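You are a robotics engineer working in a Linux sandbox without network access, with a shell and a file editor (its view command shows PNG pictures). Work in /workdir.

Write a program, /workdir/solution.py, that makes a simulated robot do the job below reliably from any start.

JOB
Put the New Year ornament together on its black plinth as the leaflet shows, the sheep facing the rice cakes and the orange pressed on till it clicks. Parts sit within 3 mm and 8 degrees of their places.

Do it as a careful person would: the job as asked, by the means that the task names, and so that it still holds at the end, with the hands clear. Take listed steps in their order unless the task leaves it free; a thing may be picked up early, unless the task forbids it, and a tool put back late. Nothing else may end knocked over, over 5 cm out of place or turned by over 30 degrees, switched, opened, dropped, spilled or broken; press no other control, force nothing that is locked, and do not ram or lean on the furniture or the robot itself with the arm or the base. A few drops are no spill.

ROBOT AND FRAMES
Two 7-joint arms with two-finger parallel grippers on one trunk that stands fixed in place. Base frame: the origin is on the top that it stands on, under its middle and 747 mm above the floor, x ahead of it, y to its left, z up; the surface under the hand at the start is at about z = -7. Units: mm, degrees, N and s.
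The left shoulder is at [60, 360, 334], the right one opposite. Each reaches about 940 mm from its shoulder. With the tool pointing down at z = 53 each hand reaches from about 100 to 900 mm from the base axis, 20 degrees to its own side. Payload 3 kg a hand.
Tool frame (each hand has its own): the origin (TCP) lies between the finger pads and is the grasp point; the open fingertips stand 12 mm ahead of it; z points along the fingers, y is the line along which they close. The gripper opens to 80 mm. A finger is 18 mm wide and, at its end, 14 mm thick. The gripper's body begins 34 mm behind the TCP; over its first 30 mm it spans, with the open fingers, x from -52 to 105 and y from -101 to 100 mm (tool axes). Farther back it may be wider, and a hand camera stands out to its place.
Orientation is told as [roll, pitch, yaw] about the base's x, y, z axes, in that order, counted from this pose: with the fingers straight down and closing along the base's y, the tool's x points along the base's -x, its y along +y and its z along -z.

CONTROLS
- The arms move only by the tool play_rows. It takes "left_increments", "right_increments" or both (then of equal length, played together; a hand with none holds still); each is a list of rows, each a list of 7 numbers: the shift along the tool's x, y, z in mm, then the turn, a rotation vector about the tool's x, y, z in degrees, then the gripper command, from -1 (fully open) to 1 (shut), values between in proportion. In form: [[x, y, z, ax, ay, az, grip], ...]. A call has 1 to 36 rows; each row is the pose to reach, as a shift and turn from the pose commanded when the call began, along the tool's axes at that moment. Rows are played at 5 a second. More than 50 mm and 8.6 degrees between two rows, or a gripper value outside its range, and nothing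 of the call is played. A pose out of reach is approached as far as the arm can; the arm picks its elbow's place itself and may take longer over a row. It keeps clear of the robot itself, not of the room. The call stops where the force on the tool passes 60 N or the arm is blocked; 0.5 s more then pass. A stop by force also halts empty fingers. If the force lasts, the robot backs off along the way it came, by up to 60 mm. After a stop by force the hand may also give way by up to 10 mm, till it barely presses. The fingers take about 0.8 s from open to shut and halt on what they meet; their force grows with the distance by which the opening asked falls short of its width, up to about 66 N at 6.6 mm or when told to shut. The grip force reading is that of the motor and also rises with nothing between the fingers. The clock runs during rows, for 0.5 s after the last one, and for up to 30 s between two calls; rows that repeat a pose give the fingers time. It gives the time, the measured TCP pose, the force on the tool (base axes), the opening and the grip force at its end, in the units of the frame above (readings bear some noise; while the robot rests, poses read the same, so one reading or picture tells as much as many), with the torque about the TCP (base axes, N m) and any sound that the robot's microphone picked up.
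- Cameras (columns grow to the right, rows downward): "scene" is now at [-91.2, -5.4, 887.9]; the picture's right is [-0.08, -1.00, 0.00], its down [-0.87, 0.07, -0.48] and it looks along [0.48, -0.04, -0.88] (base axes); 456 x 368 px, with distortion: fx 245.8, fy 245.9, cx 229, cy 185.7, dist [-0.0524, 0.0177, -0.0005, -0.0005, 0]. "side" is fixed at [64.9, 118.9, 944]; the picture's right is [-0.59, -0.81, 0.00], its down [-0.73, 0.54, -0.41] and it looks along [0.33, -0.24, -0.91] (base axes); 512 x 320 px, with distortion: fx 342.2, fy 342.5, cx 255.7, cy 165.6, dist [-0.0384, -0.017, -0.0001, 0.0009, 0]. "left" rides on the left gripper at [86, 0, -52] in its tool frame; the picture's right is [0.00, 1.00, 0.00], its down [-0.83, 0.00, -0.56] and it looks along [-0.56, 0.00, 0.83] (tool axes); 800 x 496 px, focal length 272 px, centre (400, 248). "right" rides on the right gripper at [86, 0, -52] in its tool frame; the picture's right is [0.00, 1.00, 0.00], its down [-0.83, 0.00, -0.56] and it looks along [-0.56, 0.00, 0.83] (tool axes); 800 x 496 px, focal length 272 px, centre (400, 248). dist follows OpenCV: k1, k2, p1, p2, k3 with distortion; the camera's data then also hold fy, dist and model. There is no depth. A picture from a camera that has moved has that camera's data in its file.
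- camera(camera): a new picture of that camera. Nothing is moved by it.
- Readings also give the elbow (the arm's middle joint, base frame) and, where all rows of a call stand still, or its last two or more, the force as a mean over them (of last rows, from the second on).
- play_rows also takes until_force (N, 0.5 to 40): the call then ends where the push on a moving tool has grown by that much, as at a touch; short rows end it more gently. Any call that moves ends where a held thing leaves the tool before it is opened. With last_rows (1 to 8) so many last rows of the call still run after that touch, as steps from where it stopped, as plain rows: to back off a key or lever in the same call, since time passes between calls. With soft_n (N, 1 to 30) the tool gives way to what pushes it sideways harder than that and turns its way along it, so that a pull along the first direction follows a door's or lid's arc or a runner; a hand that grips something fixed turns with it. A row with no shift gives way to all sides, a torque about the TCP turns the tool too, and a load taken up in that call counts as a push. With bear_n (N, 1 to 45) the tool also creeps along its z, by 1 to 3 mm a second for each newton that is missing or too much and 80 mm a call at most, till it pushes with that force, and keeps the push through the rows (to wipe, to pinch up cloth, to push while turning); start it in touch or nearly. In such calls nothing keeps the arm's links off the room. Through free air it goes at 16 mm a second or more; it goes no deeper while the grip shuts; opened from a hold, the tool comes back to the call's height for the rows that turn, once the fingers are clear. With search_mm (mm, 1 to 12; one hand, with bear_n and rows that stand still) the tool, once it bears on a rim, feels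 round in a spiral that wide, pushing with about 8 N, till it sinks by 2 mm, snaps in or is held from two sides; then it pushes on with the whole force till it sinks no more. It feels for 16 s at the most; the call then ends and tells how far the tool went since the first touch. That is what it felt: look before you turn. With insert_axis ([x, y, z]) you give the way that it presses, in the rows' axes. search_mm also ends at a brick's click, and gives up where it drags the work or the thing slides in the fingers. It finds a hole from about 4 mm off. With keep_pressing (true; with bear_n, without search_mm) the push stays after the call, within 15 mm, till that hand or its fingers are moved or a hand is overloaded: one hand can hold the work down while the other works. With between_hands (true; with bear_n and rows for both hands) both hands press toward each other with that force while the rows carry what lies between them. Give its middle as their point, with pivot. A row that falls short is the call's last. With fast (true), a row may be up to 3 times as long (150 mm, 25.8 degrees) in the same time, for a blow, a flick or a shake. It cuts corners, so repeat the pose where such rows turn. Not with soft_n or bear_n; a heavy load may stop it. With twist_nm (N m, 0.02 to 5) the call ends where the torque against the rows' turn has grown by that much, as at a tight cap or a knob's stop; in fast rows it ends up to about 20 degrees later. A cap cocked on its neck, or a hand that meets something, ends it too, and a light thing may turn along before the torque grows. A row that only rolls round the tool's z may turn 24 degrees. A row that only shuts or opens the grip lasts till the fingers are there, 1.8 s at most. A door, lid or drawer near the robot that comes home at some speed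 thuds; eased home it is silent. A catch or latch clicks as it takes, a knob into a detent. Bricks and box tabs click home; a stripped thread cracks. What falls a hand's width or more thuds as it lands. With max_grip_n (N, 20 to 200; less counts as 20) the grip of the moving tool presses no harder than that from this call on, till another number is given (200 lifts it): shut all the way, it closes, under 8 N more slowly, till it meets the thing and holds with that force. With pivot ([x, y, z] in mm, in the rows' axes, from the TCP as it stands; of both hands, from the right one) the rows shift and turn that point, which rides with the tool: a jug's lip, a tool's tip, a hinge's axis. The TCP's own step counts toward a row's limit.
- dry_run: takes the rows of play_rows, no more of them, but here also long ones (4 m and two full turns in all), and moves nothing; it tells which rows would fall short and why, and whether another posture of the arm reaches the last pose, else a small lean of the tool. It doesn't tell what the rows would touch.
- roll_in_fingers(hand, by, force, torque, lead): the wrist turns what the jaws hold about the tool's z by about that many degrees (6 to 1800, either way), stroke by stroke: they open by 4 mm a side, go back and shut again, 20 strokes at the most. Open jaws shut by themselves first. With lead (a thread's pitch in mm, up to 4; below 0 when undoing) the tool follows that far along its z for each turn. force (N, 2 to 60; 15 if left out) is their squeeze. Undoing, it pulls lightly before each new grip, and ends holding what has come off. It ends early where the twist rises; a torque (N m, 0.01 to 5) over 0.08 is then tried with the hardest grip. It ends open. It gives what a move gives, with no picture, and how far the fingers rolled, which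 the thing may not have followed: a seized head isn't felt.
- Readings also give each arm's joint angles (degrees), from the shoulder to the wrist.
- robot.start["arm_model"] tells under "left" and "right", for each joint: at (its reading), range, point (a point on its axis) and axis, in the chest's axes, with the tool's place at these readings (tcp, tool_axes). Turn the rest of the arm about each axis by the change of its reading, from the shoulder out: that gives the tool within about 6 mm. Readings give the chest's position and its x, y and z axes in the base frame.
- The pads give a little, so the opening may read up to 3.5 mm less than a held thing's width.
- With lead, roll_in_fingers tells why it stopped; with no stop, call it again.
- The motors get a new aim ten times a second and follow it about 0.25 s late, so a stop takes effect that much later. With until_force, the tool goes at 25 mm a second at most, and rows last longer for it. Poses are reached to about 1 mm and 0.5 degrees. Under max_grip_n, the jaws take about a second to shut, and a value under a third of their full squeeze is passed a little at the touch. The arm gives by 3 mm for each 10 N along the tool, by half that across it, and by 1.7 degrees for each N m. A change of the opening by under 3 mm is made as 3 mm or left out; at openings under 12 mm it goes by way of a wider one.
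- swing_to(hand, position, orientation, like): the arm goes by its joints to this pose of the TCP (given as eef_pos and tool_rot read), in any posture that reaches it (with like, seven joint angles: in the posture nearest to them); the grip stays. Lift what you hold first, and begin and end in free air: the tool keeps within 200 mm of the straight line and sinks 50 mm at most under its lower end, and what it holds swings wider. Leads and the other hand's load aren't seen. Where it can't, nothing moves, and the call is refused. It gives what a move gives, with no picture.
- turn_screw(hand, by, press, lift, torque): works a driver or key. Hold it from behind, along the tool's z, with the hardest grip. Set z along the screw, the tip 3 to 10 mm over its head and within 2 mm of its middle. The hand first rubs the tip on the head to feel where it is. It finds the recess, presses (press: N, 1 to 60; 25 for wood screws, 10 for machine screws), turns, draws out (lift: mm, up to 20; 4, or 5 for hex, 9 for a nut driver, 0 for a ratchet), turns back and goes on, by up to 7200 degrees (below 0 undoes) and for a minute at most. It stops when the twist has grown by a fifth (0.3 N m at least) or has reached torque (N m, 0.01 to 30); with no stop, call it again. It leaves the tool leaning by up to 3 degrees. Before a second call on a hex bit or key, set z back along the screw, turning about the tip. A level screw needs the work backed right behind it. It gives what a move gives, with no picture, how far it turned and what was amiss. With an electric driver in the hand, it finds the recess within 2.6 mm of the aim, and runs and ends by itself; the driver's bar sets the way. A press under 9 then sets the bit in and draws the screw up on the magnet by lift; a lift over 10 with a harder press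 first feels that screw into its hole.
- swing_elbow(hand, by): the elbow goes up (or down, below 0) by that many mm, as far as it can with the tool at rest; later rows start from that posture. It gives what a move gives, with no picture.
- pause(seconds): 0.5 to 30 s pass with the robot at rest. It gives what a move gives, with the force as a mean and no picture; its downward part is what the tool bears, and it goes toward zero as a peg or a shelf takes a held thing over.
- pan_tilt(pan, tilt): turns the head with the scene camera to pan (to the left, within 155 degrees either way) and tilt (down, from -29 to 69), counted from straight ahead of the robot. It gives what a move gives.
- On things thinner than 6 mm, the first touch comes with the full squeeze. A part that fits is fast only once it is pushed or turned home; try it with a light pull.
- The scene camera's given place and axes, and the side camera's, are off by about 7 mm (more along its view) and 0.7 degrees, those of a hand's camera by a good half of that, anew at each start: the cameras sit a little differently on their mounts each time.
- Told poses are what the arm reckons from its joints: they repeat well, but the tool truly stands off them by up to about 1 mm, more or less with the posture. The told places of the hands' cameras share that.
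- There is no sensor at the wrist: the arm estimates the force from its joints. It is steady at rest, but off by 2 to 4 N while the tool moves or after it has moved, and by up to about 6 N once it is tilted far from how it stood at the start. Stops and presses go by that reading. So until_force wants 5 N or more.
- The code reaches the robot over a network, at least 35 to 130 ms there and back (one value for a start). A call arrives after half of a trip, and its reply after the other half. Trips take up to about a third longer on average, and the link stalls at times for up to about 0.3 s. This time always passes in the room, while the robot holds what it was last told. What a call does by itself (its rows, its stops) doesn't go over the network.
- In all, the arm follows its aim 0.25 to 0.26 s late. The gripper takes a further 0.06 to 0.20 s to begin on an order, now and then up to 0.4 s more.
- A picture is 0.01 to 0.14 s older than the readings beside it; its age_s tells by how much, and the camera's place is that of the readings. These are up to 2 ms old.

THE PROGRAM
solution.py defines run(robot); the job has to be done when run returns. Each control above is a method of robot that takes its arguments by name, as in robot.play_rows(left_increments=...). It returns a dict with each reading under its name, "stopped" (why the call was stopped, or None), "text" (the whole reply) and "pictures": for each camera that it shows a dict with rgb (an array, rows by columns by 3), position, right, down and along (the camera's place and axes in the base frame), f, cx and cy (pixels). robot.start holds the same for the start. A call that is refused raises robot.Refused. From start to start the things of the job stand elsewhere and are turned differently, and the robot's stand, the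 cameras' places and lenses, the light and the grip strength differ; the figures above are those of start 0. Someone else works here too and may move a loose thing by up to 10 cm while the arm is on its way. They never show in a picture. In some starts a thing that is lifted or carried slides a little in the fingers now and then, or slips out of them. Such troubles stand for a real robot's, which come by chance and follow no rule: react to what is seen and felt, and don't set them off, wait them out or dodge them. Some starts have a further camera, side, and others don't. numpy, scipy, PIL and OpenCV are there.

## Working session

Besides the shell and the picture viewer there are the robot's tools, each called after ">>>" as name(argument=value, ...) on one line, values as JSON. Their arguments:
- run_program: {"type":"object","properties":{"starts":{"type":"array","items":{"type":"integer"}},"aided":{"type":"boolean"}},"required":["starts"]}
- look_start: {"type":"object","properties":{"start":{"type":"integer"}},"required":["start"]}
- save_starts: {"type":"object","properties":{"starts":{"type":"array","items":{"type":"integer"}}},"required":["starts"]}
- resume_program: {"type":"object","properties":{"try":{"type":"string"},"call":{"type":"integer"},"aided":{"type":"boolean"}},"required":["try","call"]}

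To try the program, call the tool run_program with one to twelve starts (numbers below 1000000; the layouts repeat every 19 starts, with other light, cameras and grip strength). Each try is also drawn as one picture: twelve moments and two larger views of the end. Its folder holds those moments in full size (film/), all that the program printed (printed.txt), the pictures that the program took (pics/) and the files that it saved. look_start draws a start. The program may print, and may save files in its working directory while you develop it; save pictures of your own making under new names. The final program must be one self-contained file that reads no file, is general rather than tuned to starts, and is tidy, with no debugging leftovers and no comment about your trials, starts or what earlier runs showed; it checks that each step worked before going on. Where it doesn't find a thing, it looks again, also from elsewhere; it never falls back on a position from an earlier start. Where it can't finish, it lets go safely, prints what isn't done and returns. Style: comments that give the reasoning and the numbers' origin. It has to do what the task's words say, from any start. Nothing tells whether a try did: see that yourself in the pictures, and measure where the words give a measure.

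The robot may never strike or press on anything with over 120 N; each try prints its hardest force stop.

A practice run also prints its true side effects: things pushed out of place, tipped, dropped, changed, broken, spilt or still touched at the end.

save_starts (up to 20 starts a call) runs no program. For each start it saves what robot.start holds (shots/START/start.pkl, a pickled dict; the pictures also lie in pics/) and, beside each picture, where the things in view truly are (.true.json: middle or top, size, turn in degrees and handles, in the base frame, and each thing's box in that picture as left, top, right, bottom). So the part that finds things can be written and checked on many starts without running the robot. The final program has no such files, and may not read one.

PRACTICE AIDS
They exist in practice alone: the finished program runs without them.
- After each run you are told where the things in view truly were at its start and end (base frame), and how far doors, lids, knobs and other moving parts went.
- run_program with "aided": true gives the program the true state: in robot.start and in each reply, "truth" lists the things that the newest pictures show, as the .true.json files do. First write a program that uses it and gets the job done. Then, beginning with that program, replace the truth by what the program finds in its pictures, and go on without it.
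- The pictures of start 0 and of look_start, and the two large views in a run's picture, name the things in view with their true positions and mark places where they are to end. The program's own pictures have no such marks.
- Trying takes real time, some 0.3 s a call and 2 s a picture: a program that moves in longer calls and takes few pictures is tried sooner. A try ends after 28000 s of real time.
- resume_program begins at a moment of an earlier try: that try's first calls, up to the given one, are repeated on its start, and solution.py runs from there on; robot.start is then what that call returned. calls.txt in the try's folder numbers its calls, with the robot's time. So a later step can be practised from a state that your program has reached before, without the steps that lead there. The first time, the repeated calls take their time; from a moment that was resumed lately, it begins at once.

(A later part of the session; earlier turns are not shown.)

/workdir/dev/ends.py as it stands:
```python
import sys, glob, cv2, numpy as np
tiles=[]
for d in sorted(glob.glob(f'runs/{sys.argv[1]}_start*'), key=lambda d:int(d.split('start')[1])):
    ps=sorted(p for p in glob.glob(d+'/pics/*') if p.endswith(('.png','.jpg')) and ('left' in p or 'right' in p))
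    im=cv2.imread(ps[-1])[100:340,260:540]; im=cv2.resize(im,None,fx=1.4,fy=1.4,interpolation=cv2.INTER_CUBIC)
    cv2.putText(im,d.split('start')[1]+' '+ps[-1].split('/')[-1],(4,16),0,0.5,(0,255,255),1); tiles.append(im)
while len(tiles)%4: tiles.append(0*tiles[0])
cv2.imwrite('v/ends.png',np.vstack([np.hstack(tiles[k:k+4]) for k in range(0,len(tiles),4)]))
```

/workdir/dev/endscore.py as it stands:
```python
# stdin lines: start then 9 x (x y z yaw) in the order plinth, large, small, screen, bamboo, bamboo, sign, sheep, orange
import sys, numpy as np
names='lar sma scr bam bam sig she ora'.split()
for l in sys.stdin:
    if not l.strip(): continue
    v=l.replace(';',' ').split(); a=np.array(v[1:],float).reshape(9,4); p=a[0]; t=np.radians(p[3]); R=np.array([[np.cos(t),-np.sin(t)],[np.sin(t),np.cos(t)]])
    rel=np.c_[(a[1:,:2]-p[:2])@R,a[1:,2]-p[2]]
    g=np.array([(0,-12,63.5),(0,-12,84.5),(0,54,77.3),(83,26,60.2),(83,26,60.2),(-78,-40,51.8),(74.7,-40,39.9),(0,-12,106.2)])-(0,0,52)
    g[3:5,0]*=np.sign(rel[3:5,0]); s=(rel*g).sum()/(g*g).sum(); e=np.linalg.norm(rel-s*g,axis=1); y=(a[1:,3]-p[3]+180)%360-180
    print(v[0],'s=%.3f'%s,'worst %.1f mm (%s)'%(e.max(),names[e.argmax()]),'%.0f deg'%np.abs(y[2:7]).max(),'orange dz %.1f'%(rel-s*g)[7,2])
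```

View /workdir/v/ends.png

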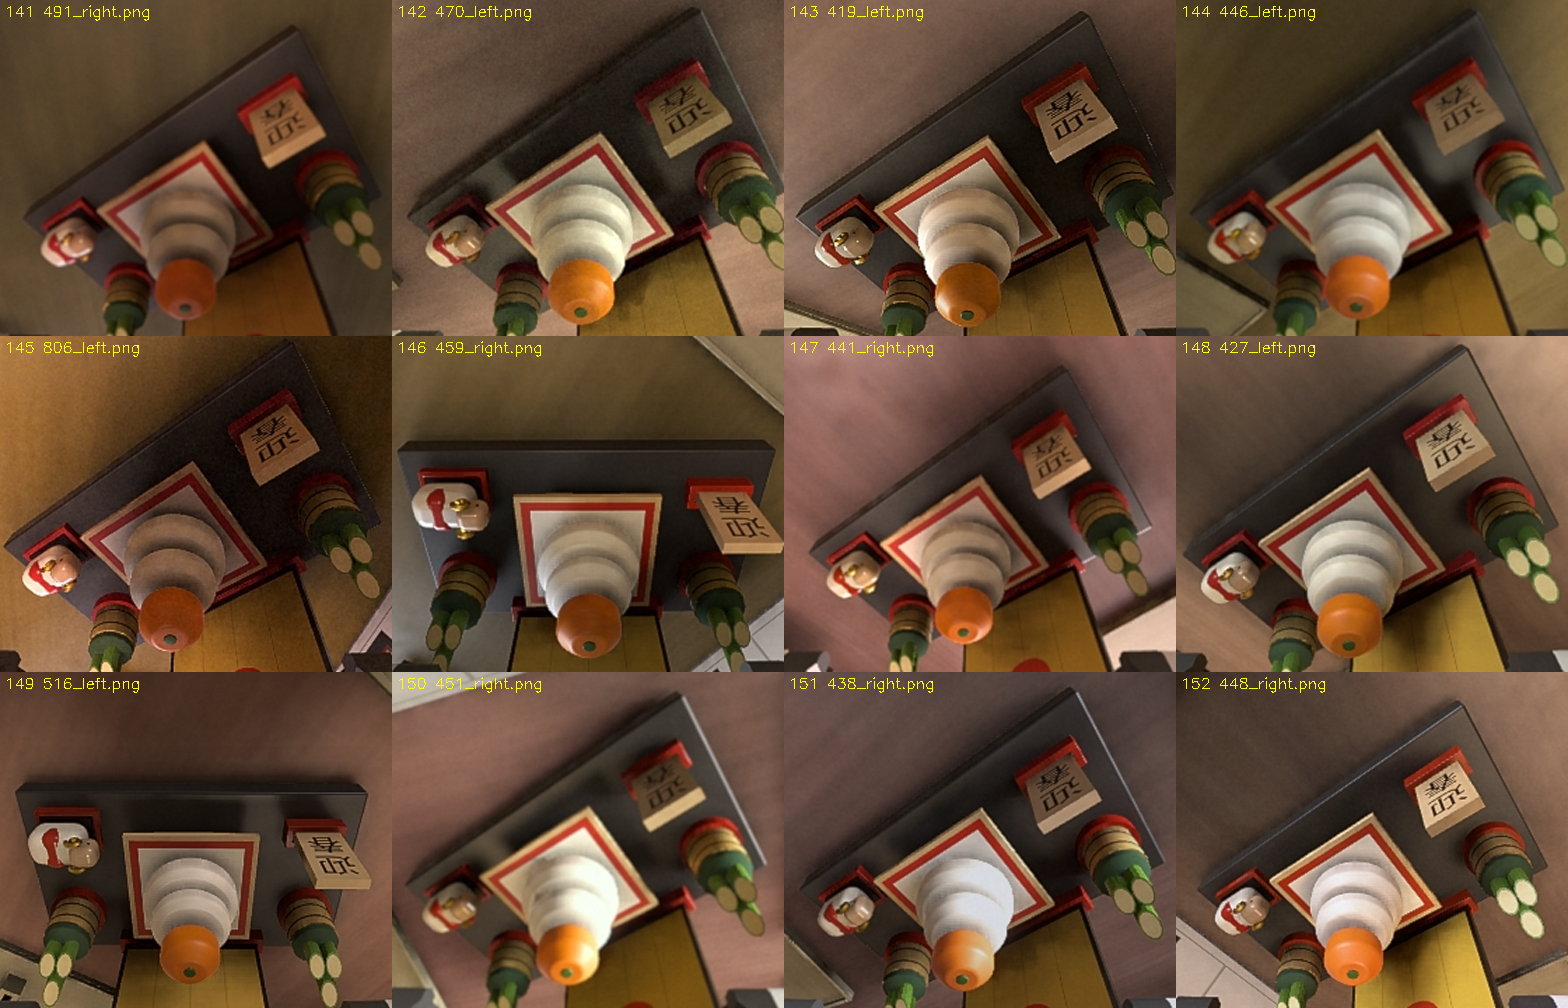

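>>> run_program(starts=[153,154,155,156,157,158,159,160,161,162,163,164], aided=false)

```text
start 153: the program ran to its end; ended at 642 s after 401 calls; force stops 0; side effects: none; picture: runs/055_start153/film.png
truly, at the start (base frame, mm): ornament plinth middle [216.0, 79.0, 49.0], turned 108.0 degrees; large rice cake middle [253.0, 262.0, 15.0], turned -80.0 degrees; small rice cake middle [308.0, -135.0, 13.0], turned -84.0 degrees; gold screen middle [428.0, -187.0, 60.0], turned -84.0 degrees; bamboo decoration middle [292.0, 417.0, 37.0], turned 132.0 degrees; bamboo decoration middle [484.0, -222.0, 37.0], turned -57.0 degrees; greeting sign middle [345.0, 279.0, 35.0], turned -80.0 degrees; clay sheep middle [374.0, -138.0, 23.0], turned 100.0 degrees; wooden orange middle [323.0, 187.0, 9.0], turned -18.0 degrees; ornament leaflet middle [553.0, 100.0, 130.0], turned -82.0 degrees; rice cake board middle [289.0, 309.0, 9.0], turned -80.0 degrees; blue t-shirt middle [368.0, 582.0, 9.0], its own corners (two of the hem, then the upper outer ends) [[482.0, 627.0, 9.0], [493.0, 561.0, 6.0], [409.0, 516.0, 7.0], [386.0, 659.0, 9.0]], the middle of its top edge [490.0, 606.0, 5.0], 27% lying open; yuzu soap middle [563.0, 622.0, 9.0], turned -80.0 degrees; gold screen board middle [362.0, -174.0, 9.0], turned -84.0 degrees
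truly, at the end (base frame, mm): ornament plinth middle [216.0, 79.0, 49.0], turned 108.0 degrees; large rice cake middle [227.0, 83.0, 60.0], turned 28.0 degrees; small rice cake middle [227.0, 83.0, 81.0], turned -20.0 degrees; gold screen middle [165.0, 62.0, 74.0], turned 108.0 degrees; bamboo decoration middle [165.0, 149.0, 57.0], turned 107.0 degrees; bamboo decoration middle [217.0, -7.0, 57.0], turned 109.0 degrees; greeting sign middle [278.0, 18.0, 49.0], turned 109.0 degrees; clay sheep middle [230.0, 161.0, 37.0], turned 109.0 degrees; wooden orange middle [227.0, 83.0, 103.0], turned -92.0 degrees
The ornament is together.

start 154: the program ran to its end; ended at 727 s after 427 calls; force stops 1, the hardest at 60 N; side effects: none; picture: runs/055_start154/film.png
truly, at the start (base frame, mm): ornament plinth middle [288.0, -88.0, 44.0], turned 165.0 degrees; large rice cake middle [312.0, 132.0, 10.0], turned -105.0 degrees; small rice cake middle [262.0, -328.0, 8.0], turned -77.0 degrees; gold screen middle [385.0, -365.0, 55.0], turned -77.0 degrees; bamboo decoration middle [259.0, 258.0, 33.0], turned 109.0 degrees; bamboo decoration middle [445.0, -501.0, 9.0], turned -169.0 degrees; greeting sign middle [402.0, 108.0, 30.0], turned -105.0 degrees; clay sheep middle [292.0, -253.0, 13.0], turned 52.0 degrees; wooden orange middle [343.0, 48.0, 5.0], turned 48.0 degrees; ornament leaflet middle [571.0, -104.0, 126.0], turned -93.0 degrees; yuzu soap middle [703.0, 400.0, 5.0], turned -93.0 degrees; blue t-shirt middle [504.0, 406.0, 4.0], its own corners (two of the hem, then the upper outer ends) [[625.0, 423.0, 5.0], [622.0, 357.0, 2.0], [529.0, 332.0, 3.0], [540.0, 477.0, 5.0]], the middle of its top edge [628.0, 401.0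, 1.0], 27% lying open; rice cake board middle [365.0, 158.0, 5.0], turned -105.0 degrees; gold screen board middle [319.0, -360.0, 5.0], turned -77.0 degrees
truly, at the end (base frame, mm): ornament plinth middle [288.0, -88.0, 44.0], turned 165.0 degrees; large rice cake middle [291.0, -77.0, 55.0], turned 142.0 degrees; small rice cake middle [291.0, -77.0, 76.0], turned 126.0 degrees; gold screen middle [274.0, -139.0, 69.0], turned 165.0 degrees; bamboo decoration middle [360.0, -134.0, 52.0], turned 167.0 degrees; bamboo decoration middle [202.0, -92.0, 52.0], turned 163.0 degrees; greeting sign middle [371.0, -70.0, 44.0], turned 165.0 degrees; clay sheep middle [227.0, -31.0, 32.0], turned 165.0 degrees; wooden orange middle [291.0, -77.0, 97.0], turned 46.0 degrees
bamboo: the bamboo is turned another way than it seemed
bamboo: the bamboo is turned another way than it seemed
The ornament is together.

start 155: the program ran to its end; ended at 710 s after 417 calls; force stops 0; side effects: none; picture: runs/055_start155/film.png
truly, at the start (base frame, mm): ornament plinth middle [265.0, -60.0, 43.0], turned -150.0 degrees; large rice cake middle [236.0, 191.0, 10.0], turned -85.0 degrees; small rice cake middle [267.0, -226.0, 8.0], turned -85.0 degrees; gold screen middle [383.0, -279.0, 54.0], turned -85.0 degrees; bamboo decoration middle [239.0, 128.0, 32.0], turned -8.0 degrees; bamboo decoration middle [300.0, -310.0, 38.0], turned 163.0 degrees; greeting sign middle [327.0, 199.0, 30.0], turned -85.0 degrees; clay sheep middle [317.0, -366.0, 13.0], turned -3.0 degrees; wooden orange middle [300.0, 131.0, 5.0], turned 171.0 degrees; ornament leaflet middle [520.0, -70.0, 126.0], turned -86.0 degrees; yuzu soap middle [577.0, 520.0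, 6.0], turned -85.0 degrees; blue t-shirt middle [379.0, 498.0, 5.0], its own corners (two of the hem, then the upper outer ends) [[497.0, 532.0, 5.0], [502.0, 466.0, 2.0], [414.0, 428.0, 3.0], [404.0, 573.0, 5.0]], the middle of its top edge [503.0, 510.0, 1.0], 27% lying open; rice cake board middle [276.0, 233.0, 5.0], turned -85.0 degrees; gold screen board middle [319.0, -265.0, 5.0], turned -85.0 degrees
truly, at the end (base frame, mm): ornament plinth middle [266.0, -58.0, 43.0], turned -150.0 degrees; large rice cake middle [260.0, -49.0, 54.0], turned -91.0 degrees; small rice cake middle [260.0, -48.0, 75.0], turned -94.0 degrees; gold screen middle [293.0, -103.0, 68.0], turned -150.0 degrees; bamboo decoration middle [210.0, -120.0, 51.0], turned -151.0 degrees; bamboo decoration middle [348.0, -40.0, 51.0], turned -148.0 degrees; greeting sign middle [311.0, 13.0, 43.0], turned -150.0 degrees; clay sheep middle [185.0, -61.0, 32.0], turned -150.0 degrees; wooden orange middle [260.0, -48.0, 96.0], turned 179.0 degrees
The ornament is together.

start 156: the program ran to its end; ended at 683 s after 418 calls; force stops 0; side effects: none; picture: runs/055_start156/film.png
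truly, at the start (base frame, mm): ornament plinth middle [318.0, 1.0, 47.0], turned 164.0 degrees; large rice cake middle [335.0, 158.0, 14.0], turned -98.0 degrees; small rice cake middle [249.0, -276.0, 12.0], turned -86.0 degrees; gold screen middle [361.0, -331.0, 57.0], turned -86.0 degrees; bamboo decoration middle [298.0, 304.0, 35.0], turned -76.0 degrees; bamboo decoration middle [315.0, -359.0, 41.0], turned -33.0 degrees; greeting sign middle [424.0, 145.0, 33.0], turned -98.0 degrees; clay sheep middle [229.0, -389.0, 22.0], turned 8.0 degrees; wooden orange middle [507.0, 255.0, 9.0], turned 15.0 degrees; blue t-shirt middle [544.0, 423.0, 9.0], its own corners (two of the hem, then the upper outer ends) [[667.0, 429.0, 9.0], [657.0, 363.0, 6.0], [563.0, 347.0, 7.0], [587.0, 491.0, 9.0]], the middle of its top edge [668.0, 406.0, 5.0], 27% lying open; ornament leaflet middle [569.0, -64.0, 130.0], turned -101.0 degrees; rice cake board middle [383.0, 189.0, 9.0], turned -98.0 degrees; yuzu soap middle [742.0, 399.0, 27.0], turned 85.0 degrees
truly, at the end (base frame, mm): ornament plinth middle [318.0, 1.0, 47.0], turned 164.0 degrees; large rice cake middle [321.0, 12.0, 57.0], turned 145.0 degrees; small rice cake middle [321.0, 12.0, 77.0], turned 25.0 degrees; gold screen middle [304.0, -48.0, 71.0], turned 164.0 degrees; bamboo decoration middle [387.0, -44.0, 54.0], turned 166.0 degrees; bamboo decoration middle [236.0, -1.0, 54.0], turned 167.0 degrees; greeting sign middle [399.0, 17.0, 47.0], turned 164.0 degrees; clay sheep middle [260.0, 57.0, 35.0], turned 164.0 degrees; wooden orange middle [321.0, 12.0, 98.0], turned 83.0 degrees
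The ornament is together.

start 157: the program ran to its end; ended at 646 s after 431 calls; force stops 0; side effects: none; picture: runs/055_start157/film.png
truly, at the start (base frame, mm): ornament plinth middle [290.0, -69.0, 50.0], turned -36.0 degrees; large rice cake middle [231.0, 174.0, 16.0], turned -75.0 degrees; small rice cake middle [341.0, -281.0, 14.0], turned -73.0 degrees; gold screen middle [467.0, -309.0, 61.0], turned -73.0 degrees; bamboo decoration middle [259.0, 98.0, 38.0], turned -4.0 degrees; bamboo decoration middle [419.0, -360.0, 44.0], turned 95.0 degrees; greeting sign middle [321.0, 198.0, 36.0], turned -75.0 degrees; clay sheep middle [412.0, -305.0, 24.0], turned 22.0 degrees; wooden orange middle [366.0, 300.0, 11.0], turned 80.0 degrees; ornament leaflet middle [545.0, 35.0, 131.0], turned -75.0 degrees; gold screen board middle [401.0, -309.0, 11.0], turned -73.0 degrees; yuzu soap middle [516.0, 538.0, 12.0], turned -75.0 degrees; rice cake board middle [264.0, 223.0, 11.0], turned -75.0 degrees; blue t-shirt middle [325.0, 483.0, 10.0], its own corners (two of the hem, then the upper outer ends) [[435.0, 537.0, 10.0], [452.0, 472.0, 7.0], [372.0, 420.0, 8.0], [337.0, 561.0, 10.0]], the middle of its top edge [445.0, 516.0, 6.0], 27% lying open
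truly, at the end (base frame, mm): ornament plinth middle [290.0, -67.0, 50.0], turned -36.0 degrees; large rice cake middle [282.0, -77.0, 61.0], turned -75.0 degrees; small rice cake middle [283.0, -77.0, 82.0], turned -162.0 degrees; gold screen middle [321.0, -25.0, 75.0], turned -36.0 degrees; bamboo decoration middle [370.0, -95.0, 58.0], turned -37.0 degrees; bamboo decoration middle [239.0, 1.0, 58.0], turned -36.0 degrees; greeting sign middle [205.0, -54.0, 50.0], turned -36.0 degrees; clay sheep middle [325.0, -143.0, 38.0], turned -36.0 degrees; wooden orange middle [283.0, -77.0, 103.0], turned 114.0 degrees
screen: the screen slid in the fingers as it was lifted
The ornament is together.

start 158: the program ran to its end; ended at 781 s after 480 calls; force stops 0; side effects: none; picture: runs/055_start158/film.png
truly, at the start (base frame, mm): ornament plinth middle [274.0, -64.0, 46.0], turned -106.0 degrees; large rice cake middle [295.0, 161.0, 13.0], turned -81.0 degrees; small rice cake middle [360.0, -244.0, 11.0], turned -86.0 degrees; gold screen middle [472.0, -298.0, 56.0], turned -86.0 degrees; bamboo decoration middle [255.0, 242.0, 40.0], turned -170.0 degrees; bamboo decoration middle [438.0, -337.0, 40.0], turned 97.0 degrees; greeting sign middle [383.0, 176.0, 32.0], turned -81.0 degrees; clay sheep middle [429.0, -228.0, 21.0], turned -28.0 degrees; wooden orange middle [342.0, 322.0, 8.0], turned 33.0 degrees; ornament leaflet middle [592.0, 2.0, 129.0], turned -79.0 degrees; yuzu soap middle [610.0, 534.0, 8.0], turned -81.0 degrees; blue t-shirt middle [414.0, 499.0, 8.0], its own corners (two of the hem, then the upper outer ends) [[529.0, 541.0, 8.0], [539.0, 475.0, 5.0], [454.0, 431.0, 6.0], [435.0, 576.0, 8.0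]], the middle of its top edge [537.0, 519.0, 4.0], 27% lying open; rice cake board middle [330.0, 205.0, 8.0], turned -81.0 degrees; gold screen board middle [410.0, -283.0, 8.0], turned -86.0 degrees
truly, at the end (base frame, mm): ornament plinth middle [272.0, -67.0, 46.0], turned -106.0 degrees; large rice cake middle [261.0, -64.0, 56.0], turned -99.0 degrees; small rice cake middle [261.0, -64.0, 76.0], turned -74.0 degrees; gold screen middle [321.0, -80.0, 70.0], turned -106.0 degrees; bamboo decoration middle [274.0, -149.0, 53.0], turned -107.0 degrees; bamboo decoration middle [317.0, 2.0, 53.0], turned -105.0 degrees; greeting sign middle [256.0, 14.0, 46.0], turned -105.0 degrees; clay sheep middle [217.0, -124.0, 34.0], turned -106.0 degrees; wooden orange middle [261.0, -64.0, 97.0], turned 97.0 degrees
small cake: the small cake is not where it was
sheep: the sheep slipped out of the fingers
The ornament is together.

start 159: the program ran to its end; ended at 664 s after 389 calls; force stops 0; side effects: none; picture: runs/055_start159/film.png
truly, at the start (base frame, mm): 
truly, at the end (base frame, mm): ornament plinth middle [276.0, -16.0, 45.0], turned 173.0 degrees; large rice cake middle [278.0, -4.0, 56.0], turned 153.0 degrees; small rice cake middle [278.0, -4.0, 76.0], turned 58.0 degrees; gold screen middle [270.0, -68.0, 69.0], turned 173.0 degrees; bamboo decoration middle [353.0, -51.0, 53.0], turned 174.0 degrees; bamboo decoration middle [194.0, -31.0, 53.0], turned 173.0 degrees; greeting sign middle [357.0, 13.0, 45.0], turned 173.0 degrees; clay sheep middle [209.0, 32.0, 33.0], turned 173.0 degrees; wooden orange middle [278.0, -4.0, 97.0], turned 43.0 degrees
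The ornament is together.

start 160: the program ran to its end; ended at 656 s after 405 calls; force stops 0; side effects: none; picture: runs/055_start160/film.png
truly, at the start (base frame, mm): ornament plinth middle [285.0, 75.0, 42.0], turned -159.0 degrees; large rice cake middle [354.0, 273.0, 10.0], turned -106.0 degrees; small rice cake middle [224.0, -152.0, 8.0], turned -99.0 degrees; gold screen middle [321.0, -231.0, 53.0], turned -99.0 degrees; bamboo decoration middle [433.0, 329.0, 37.0], turned -157.0 degrees; bamboo decoration middle [272.0, -228.0, 37.0], turned 168.0 degrees; greeting sign middle [440.0, 248.0, 29.0], turned -106.0 degrees; clay sheep middle [186.0, -242.0, 18.0], turned 71.0 degrees; wooden orange middle [350.0, 380.0, 10.0], turned 35.0 degrees; ornament leaflet middle [572.0, 70.0, 126.0], turned -104.0 degrees; rice cake board middle [405.0, 297.0, 5.0], turned -106.0 degrees; blue t-shirt middle [603.0, 525.0, 5.0], its own corners (two of the hem, then the upper outer ends) [[725.0, 517.0, 5.0], [708.0, 453.0, 2.0], [613.0, 447.0, 3.0], [652.0, 587.0, 5.0]], the middle of its top edge [724.0, 494.0, 1.0], 27% lying open; gold screen board middle [264.0, -202.0, 5.0], turned -99.0 degrees
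truly, at the end (base frame, mm): ornament plinth middle [284.0, 75.0, 42.0], turned -160.0 degrees; large rice cake middle [280.0, 85.0, 53.0], turned -45.0 degrees; small rice cake middle [280.0, 85.0, 73.0], turned 149.0 degrees; gold screen middle [301.0, 27.0, 66.0], turned -160.0 degrees; bamboo decoration middle [365.0, 79.0, 50.0], turned -158.0 degrees; bamboo decoration middle [219.0, 25.0, 50.0], turned -159.0 degrees; greeting sign middle [339.0, 135.0, 42.0], turned -160.0 degrees; clay sheep middle [204.0, 86.0, 31.0], turned -160.0 degrees; wooden orange middle [280.0, 85.0, 94.0], turned 100.0 degrees
The ornament is together.

start 161: the program ran to its end; ended at 665 s after 413 calls; force stops 0; side effects: none; picture: runs/055_start161/film.png
truly, at the start (base frame, mm): ornament plinth middle [251.0, -52.0, 47.0], turned 103.0 degrees; large rice cake middle [281.0, 172.0, 13.0], turned -90.0 degrees; small rice cake middle [264.0, -238.0, 12.0], turned -95.0 degrees; gold screen middle [370.0, -312.0, 59.0], turned -95.0 degrees; bamboo decoration middle [345.0, 248.0, 42.0], turned -8.0 degrees; bamboo decoration middle [236.0, -386.0, 36.0], turned -136.0 degrees; greeting sign middle [374.0, 172.0, 34.0], turned -90.0 degrees; clay sheep middle [333.0, -251.0, 22.0], turned -133.0 degrees; wooden orange middle [402.0, 251.0, 14.0], turned 45.0 degrees; ornament leaflet middle [544.0, -40.0, 129.0], turned -90.0 degrees; yuzu soap middle [652.0, 470.0, 9.0], turned -90.0 degrees; blue t-shirt middle [453.0, 466.0, 7.0], its own corners (two of the hem, then the upper outer ends) [[573.0, 489.0, 8.0], [572.0, 422.0, 5.0], [481.0, 393.0, 6.0], [485.0, 538.0, 8.0]], the middle of its top edge [577.0, 467.0, 4.0], 27% lying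 open; rice cake board middle [325.0, 211.0, 8.0], turned -90.0 degrees
truly, at the end (base frame, mm): ornament plinth middle [250.0, -51.0, 47.0], turned 103.0 degrees; large rice cake middle [262.0, -48.0, 59.0], turned 22.0 degrees; small rice cake middle [262.0, -48.0, 79.0], turned 54.0 degrees; gold screen middle [198.0, -62.0, 72.0], turned 103.0 degrees; bamboo decoration middle [243.0, -136.0, 55.0], turned 104.0 degrees; bamboo decoration middle [207.0, 23.0, 55.0], turned 103.0 degrees; greeting sign middle [306.0, -117.0, 47.0], turned 103.0 degrees; clay sheep middle [272.0, 30.0, 36.0], turned 103.0 degrees; wooden orange middle [262.0, -48.0, 101.0], turned 52.0 degrees
The ornament is together.

start 162: the program ran to its end; ended at 647 s after 387 calls; force stops 0; side effects: none; picture: runs/055_start162/film.png
truly, at the start (base frame, mm): ornament plinth middle [225.0, -92.0, 43.0], turned -77.0 degrees; large rice cake middle [249.0, 115.0, 9.0], turned -66.0 degrees; small rice cake middle [299.0, -319.0, 7.0], turned -53.0 degrees; gold screen middle [430.0, -302.0, 55.0], turned -53.0 degrees; bamboo decoration middle [178.0, 89.0, 32.0], turned -77.0 degrees; bamboo decoration middle [443.0, -401.0, 32.0], turned -75.0 degrees; greeting sign middle [336.0, 154.0, 29.0], turned -66.0 degrees; clay sheep middle [369.0, -347.0, 17.0], turned 68.0 degrees; wooden orange middle [187.0, 197.0, 9.0], turned -166.0 degrees; gold screen board middle [366.0, -325.0, 3.0], turned -53.0 degrees; ornament leaflet middle [542.0, -27.0, 124.0], turned -78.0 degrees; rice cake board middle [274.0, 170.0, 3.0], turned -66.0 degrees; yuzu soap middle [535.0, 494.0, 11.0], turned -78.0 degrees; blue t-shirt middle [342.0, 447.0, 3.0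], its own corners (two of the hem, then the upper outer ends) [[454.0, 496.0, 3.0], [468.0, 431.0, 0.0], [386.0, 382.0, 1.0], [357.0, 524.0, 3.0]], the middle of its top edge [463.0, 475.0, -1.0], 27% lying open
truly, at the end (base frame, mm): ornament plinth middle [223.0, -91.0, 43.0], turned -78.0 degrees; large rice cake middle [212.0, -94.0, 55.0], turned -97.0 degrees; small rice cake middle [211.0, -94.0, 76.0], turned -134.0 degrees; gold screen middle [276.0, -79.0, 69.0], turned -78.0 degrees; bamboo decoration middle [266.0, -166.0, 52.0], turned -78.0 degrees; bamboo decoration middle [231.0, -4.0, 52.0], turned -77.0 degrees; greeting sign middle [168.0, -23.0, 43.0], turned -78.0 degrees; clay sheep middle [201.0, -172.0, 31.0], turned -78.0 degrees; wooden orange middle [212.0, -93.0, 98.0], turned -7.0 degrees
The ornament is together.

start 163: the program ran to its end; ended at 630 s after 397 calls; force stops 0; side effects: none; picture: runs/055_start163/film.png
truly, at the start (base frame, mm): 
truly, at the end (base frame, mm): ornament plinth middle [279.0, -53.0, 43.0], turned 83.0 degrees; large rice cake middle [291.0, -55.0, 54.0], turned 6.0 degrees; small rice cake middle [291.0, -55.0, 74.0], turned 137.0 degrees; gold screen middle [227.0, -48.0, 67.0], turned 83.0 degrees; bamboo decoration middle [263.0, 30.0, 51.0], turned 81.0 degrees; bamboo decoration middle [245.0, -130.0, 51.0], turned 84.0 degrees; greeting sign middle [309.0, -133.0, 43.0], turned 83.0 degrees; clay sheep middle [326.0, 15.0, 31.0], turned 83.0 degrees; wooden orange middle [291.0, -55.0, 96.0], turned -82.0 degrees
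The ornament is together.

start 164: the program ran to its end; ended at 600 s after 388 calls; force stops 0; side effects: none; picture: runs/055_start164/film.png
truly, at the start (base frame, mm): ornament plinth middle [260.0, -5.0, 44.0], turned -127.0 degrees; large rice cake middle [229.0, 200.0, 11.0], turned -97.0 degrees; small rice cake middle [270.0, -232.0, 9.0], turned -100.0 degrees; gold screen middle [369.0, -313.0, 56.0], turned -100.0 degrees; bamboo decoration middle [162.0, 259.0, 33.0], turned -146.0 degrees; bamboo decoration middle [329.0, -332.0, 39.0], turned -26.0 degrees; greeting sign middle [321.0, 189.0, 31.0], turned -97.0 degrees; clay sheep middle [201.0, -202.0, 13.0], turned -44.0 degrees; wooden orange middle [356.0, 328.0, 6.0], turned 24.0 degrees; ornament leaflet middle [518.0, 4.0, 127.0], turned -85.0 degrees; blue t-shirt middle [380.0, 499.0, 5.0], its own corners (two of the hem, then the upper outer ends) [[497.0, 533.0, 5.0], [503.0, 467.0, 2.0], [415.0, 429.0, 3.0], [405.0, 574.0, 5.0]], the middle of its top edge [504.0, 511.0, 1.0], 27% lying open; yuzu soap middle [578.0, 521.0, 6.0], turned -85.0 degrees; rice cake board middle [277.0, 234.0, 6.0], turned -97.0 degrees
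truly, at the end (base frame, mm): ornament plinth middle [262.0, -3.0, 44.0], turned -127.0 degrees; large rice cake middle [253.0, 4.0, 56.0], turned -149.0 degrees; small rice cake middle [253.0, 4.0, 76.0], turned -73.0 degrees; gold screen middle [304.0, -35.0, 69.0], turned -127.0 degrees; bamboo decoration middle [234.0, -83.0, 52.0], turned -127.0 degrees; bamboo decoration middle [331.0, 45.0, 52.0], turned -128.0 degrees; greeting sign middle [277.0, 81.0, 44.0], turned -127.0 degrees; clay sheep middle [188.0, -37.0, 33.0], turned -127.0 degrees; wooden orange middle [253.0, 4.0, 97.0], turned -96.0 degrees
The ornament is together.
```

```bash
cd /workdir && export OMP_NUM_THREADS=1 OPENBLAS_NUM_THREADS=1 && python dev/endscore.py <<'EOF'
153 216 79 49 108 227 83 60 28 227 83 81 -20 165 62 74 108 165 149 57 107 217 -7 57 109 278 18 49 109 230 161 37 109 227 83 103 -92
154 288 -88 44 165 291 -77 55 142 291 -77 76 126 274 -139 69 165 360 -134 52 167 202 -92 52 163 371 -70 44 165 227 -31 32 165 291 -77 97 46
155 266 -58 43 -150 260 -49 54 -91 260 -48 75 -94 293 -103 68 -150 210 -120 51 -151 348 -40 51 -148 311 13 43 -150 185 -61 32 -150 260 -48 96 179
156 318 1 47 164 321 12 57 145 321 12 77 25 304 -48 71 164 387 -44 54 166 236 -1 54 167 399 17 47 164 260 57 35 164 321 12 98 83
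157 290 -67 50 -36 282 -77 61 -75 283 -77 82 -162 321 -25 75 -36 370 -95 58 -37 239 1 58 -36 205 -54 50 -36 325 -143 38 -36 283 -77 103 114
158 272 -67 46 -106 261 -64 56 -99 261 -64 76 -74 321 -80 70 -106 274 -149 53 -107 317 2 53 -105 256 14 46 -105 217 -124 34 -106 261 -64 97 97
159 276 -16 45 173 278 -4 56 153 278 -4 76 58 270 -68 69 173 353 -51 53 174 194 -31 53 173 357 13 45 173 209 32 33 173 278 -4 97 43
160 284 75 42 -160 280 85 53 -45 280 85 73 149 301 27 66 -160 365 79 50 -158 219 25 50 -159 339 135 42 -160 204 86 31 -160 280 85 94 100
161 250 -51 47 103 262 -48 59 22 262 -48 79 54 198 -62 72 103 243 -136 55 104 207 23 55 103 306 -117 47 103 272 30 36 103 262 -48 101 52
162 223 -91 43 -78 212 -94 55 -97 211 -94 76 -134 276 -79 69 -78 266 -166 52 -78 231 -4 52 -77 168 -23 43 -78 201 -172 31 -78 212 -93 98 -7
163 279 -53 43 83 291 -55 54 6 291 -55 74 137 227 -48 67 83 263 30 51 81 245 -130 51 84 309 -133 43 83 326 15 31 83 291 -55 96 -82
164 262 -3 44 -127 253 4 56 -149 253 4 76 -73 304 -35 69 -127 234 -83 52 -127 331 45 52 -128 277 81 44 -127 188 -37 33 -127 253 4 97 -96
EOF
python dev/ends.py 055; cmp solution.py dev/solution_v11.py && echo same; ls runs/055_start154; cat runs/055_start154/printed.txt; awk '{$1="";$2="";print}' runs/055_start154/calls.txt | sort | uniq -c; ls runs/055_start154/pics | grep png | tr '\n' ' '
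```

```text
153 s=0.990 worst 1.1 mm (bam) 1 deg orange dz 0.3
154 s=0.981 worst 1.1 mm (sig) 2 deg orange dz -0.2
155 s=0.963 worst 1.2 mm (scr) 2 deg orange dz 0.8
156 s=0.944 worst 0.9 mm (bam) 3 deg orange dz -0.2
157 s=0.980 worst 1.7 mm (she) 1 deg orange dz -0.1
158 s=0.941 worst 1.0 mm (scr) 1 deg orange dz 0.0
159 s=0.970 worst 1.2 mm (sig) 1 deg orange dz -0.6
160 s=0.941 worst 1.2 mm (sig) 2 deg orange dz 1.0
161 s=0.987 worst 1.0 mm (she) 1 deg orange dz 0.5
162 s=1.000 worst 1.6 mm (she) 1 deg orange dz 0.8
163 s=0.972 worst 1.5 mm (scr) 2 deg orange dz 0.3
164 s=0.971 worst 1.2 mm (bam) 1 deg orange dz 0.4
same
calls.txt
film
film.png
pics
printed.txt
solution.py
bamboo: the bamboo is turned another way than it seemed
bamboo: the bamboo is turned another way than it seemed
The ornament is together.
    100   s camera
     61   s dry_run
    236   s play_rows
     30   s swing_to
000_left.png 000_right.png 000_scene.png 000_side.png 014_left.png 018_left.png 022_left.png 027_left.png 033_left.png 039_left.png 044_left.png 048_left.png 051_left.png 062_right.png 066_right.png 070_right.png 075_right.png 082_right.png 088_right.png 092_right.png 095_right.png 102_right.png 103_right.png 106_right.png 112_right.png 117_right.png 119_right.png 121_right.png 144_right.png 151_right.png 153_right.png 155_right.png 162_right.png 166_right.png 168_right.png 170_right.png 178_right.png 186_right.png 188_right.png 192_right.png 196_right.png 199_right.png 206_right.png 208_right.png 212_right.png 215_right.png 218_right.png 225_right.png 227_right.png 229_right.png 235_right.png 241_right.png 243_right.png 251_right.png 259_right.png 261_right.png 263_right.png 269_right.png 273_right.png 275_right.png 278_right.png 285_right.png 292_right.png 294_right.png 297_right.png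 303_right.png 307_right.png 309_right.png 311_right.png 319_right.png 331_left.png 334_left.png 336_left.png 342_left.png 346_left.png 348_left.png 350_left.png 356_left.png 362_left.png 364_left.png 366_left.png 372_left.png 376_left.png 378_left.png 380_left.png 389_left.png 395_left.png 397_left.png 399_left.png 405_left.png 409_left.png 411_left.png 413_left.png 421_left.png 428_left.png 430_left.png 432_left.png 438_left.png 444_left.png 446_left.png 448_left.png 453_left.png 458_left.png 463_left.png 
```

View /workdir/v/ends.png

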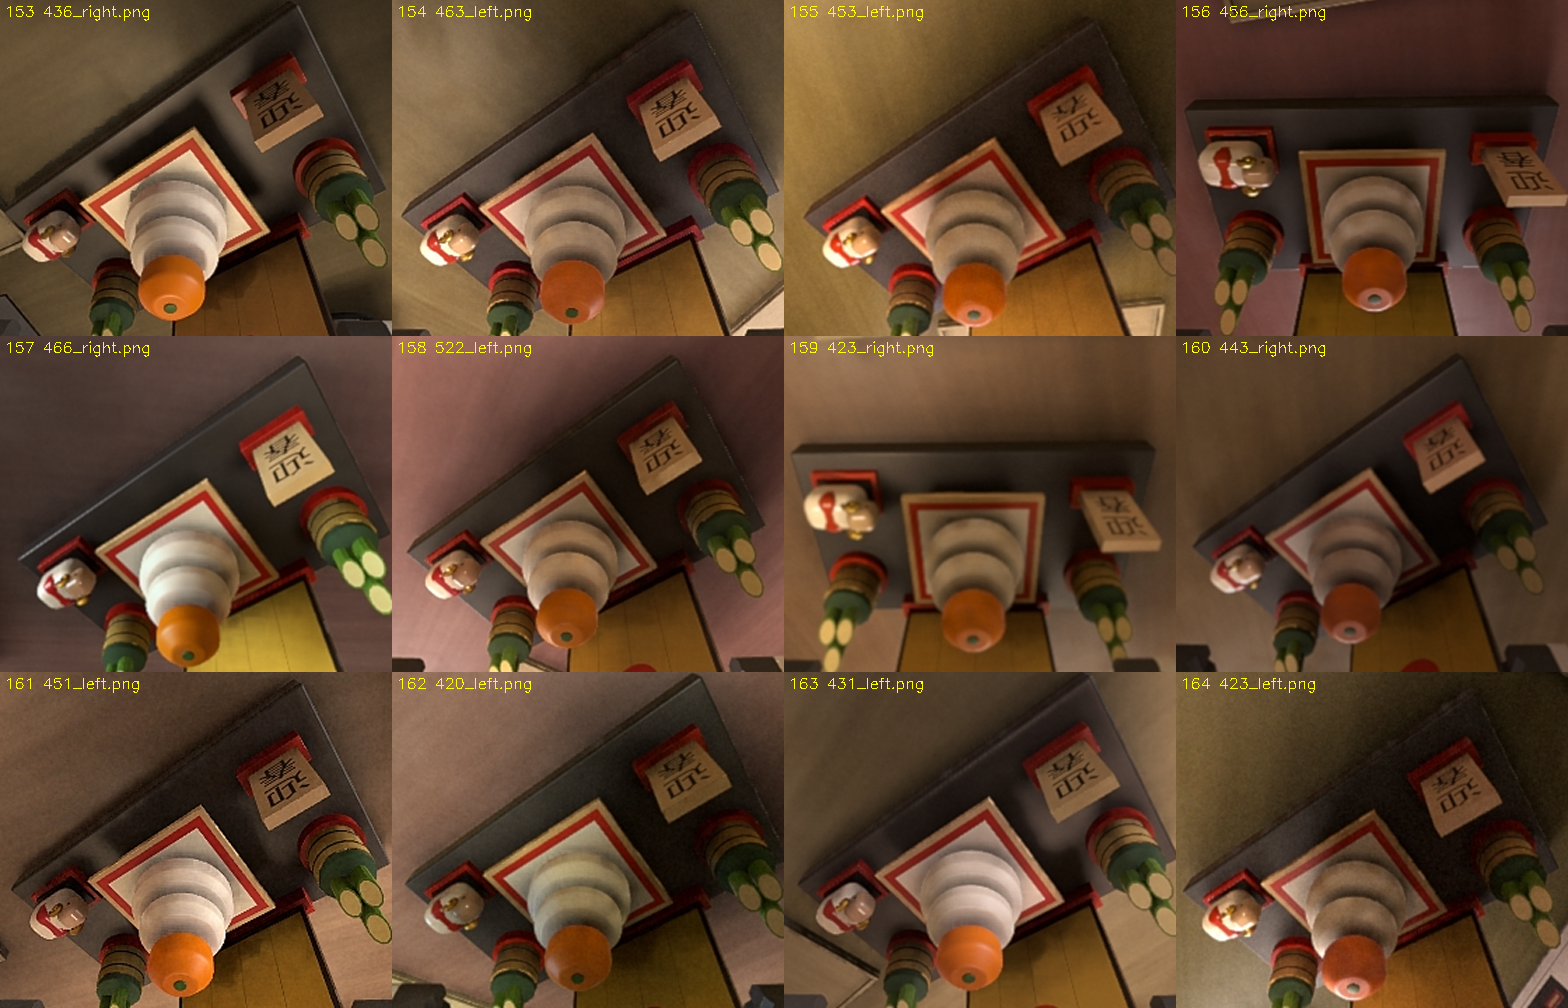

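View /workdir/runs/055_start154/film.png

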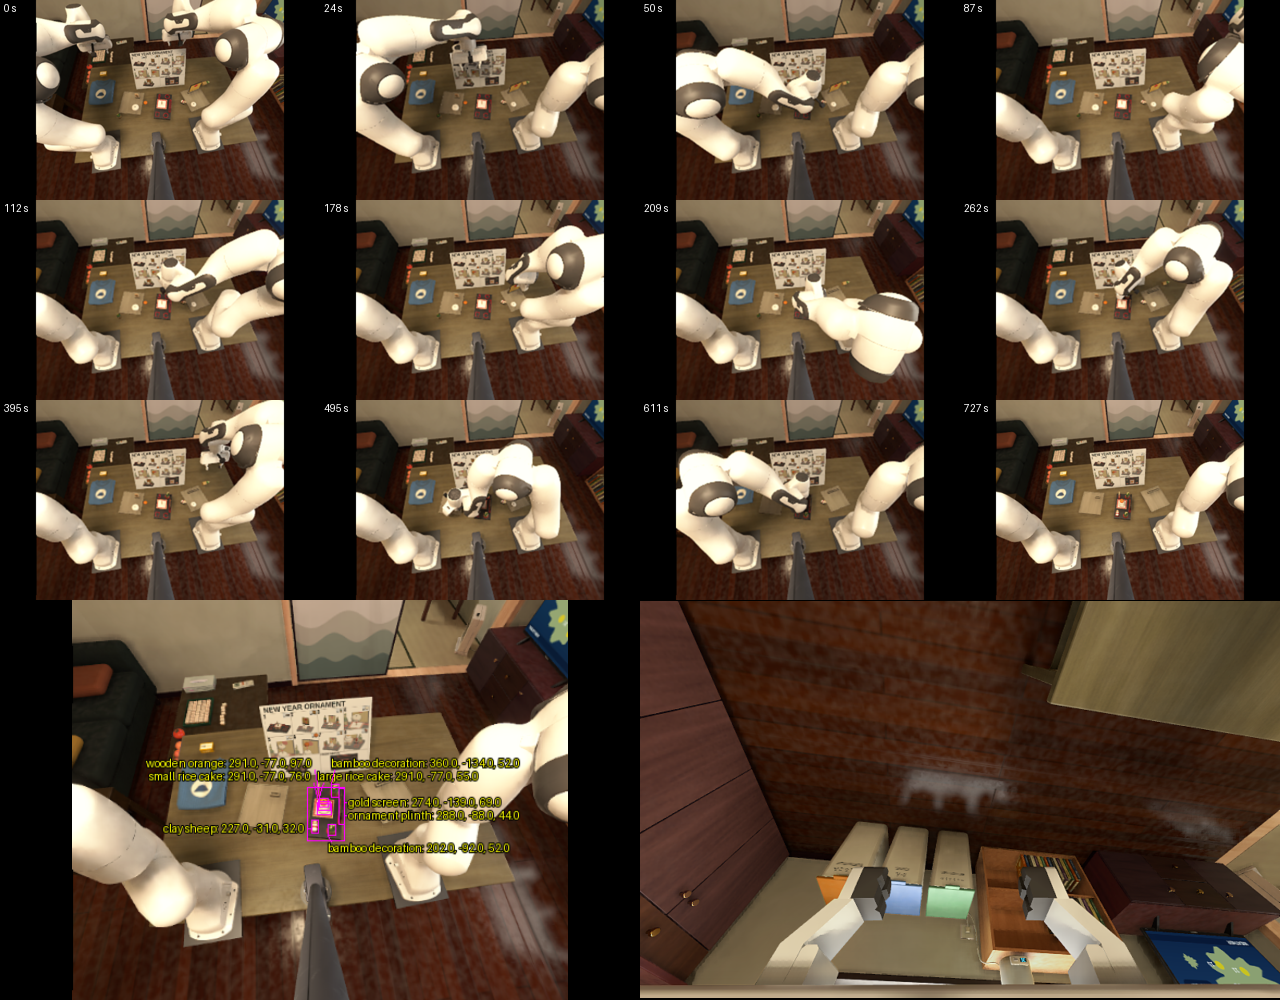

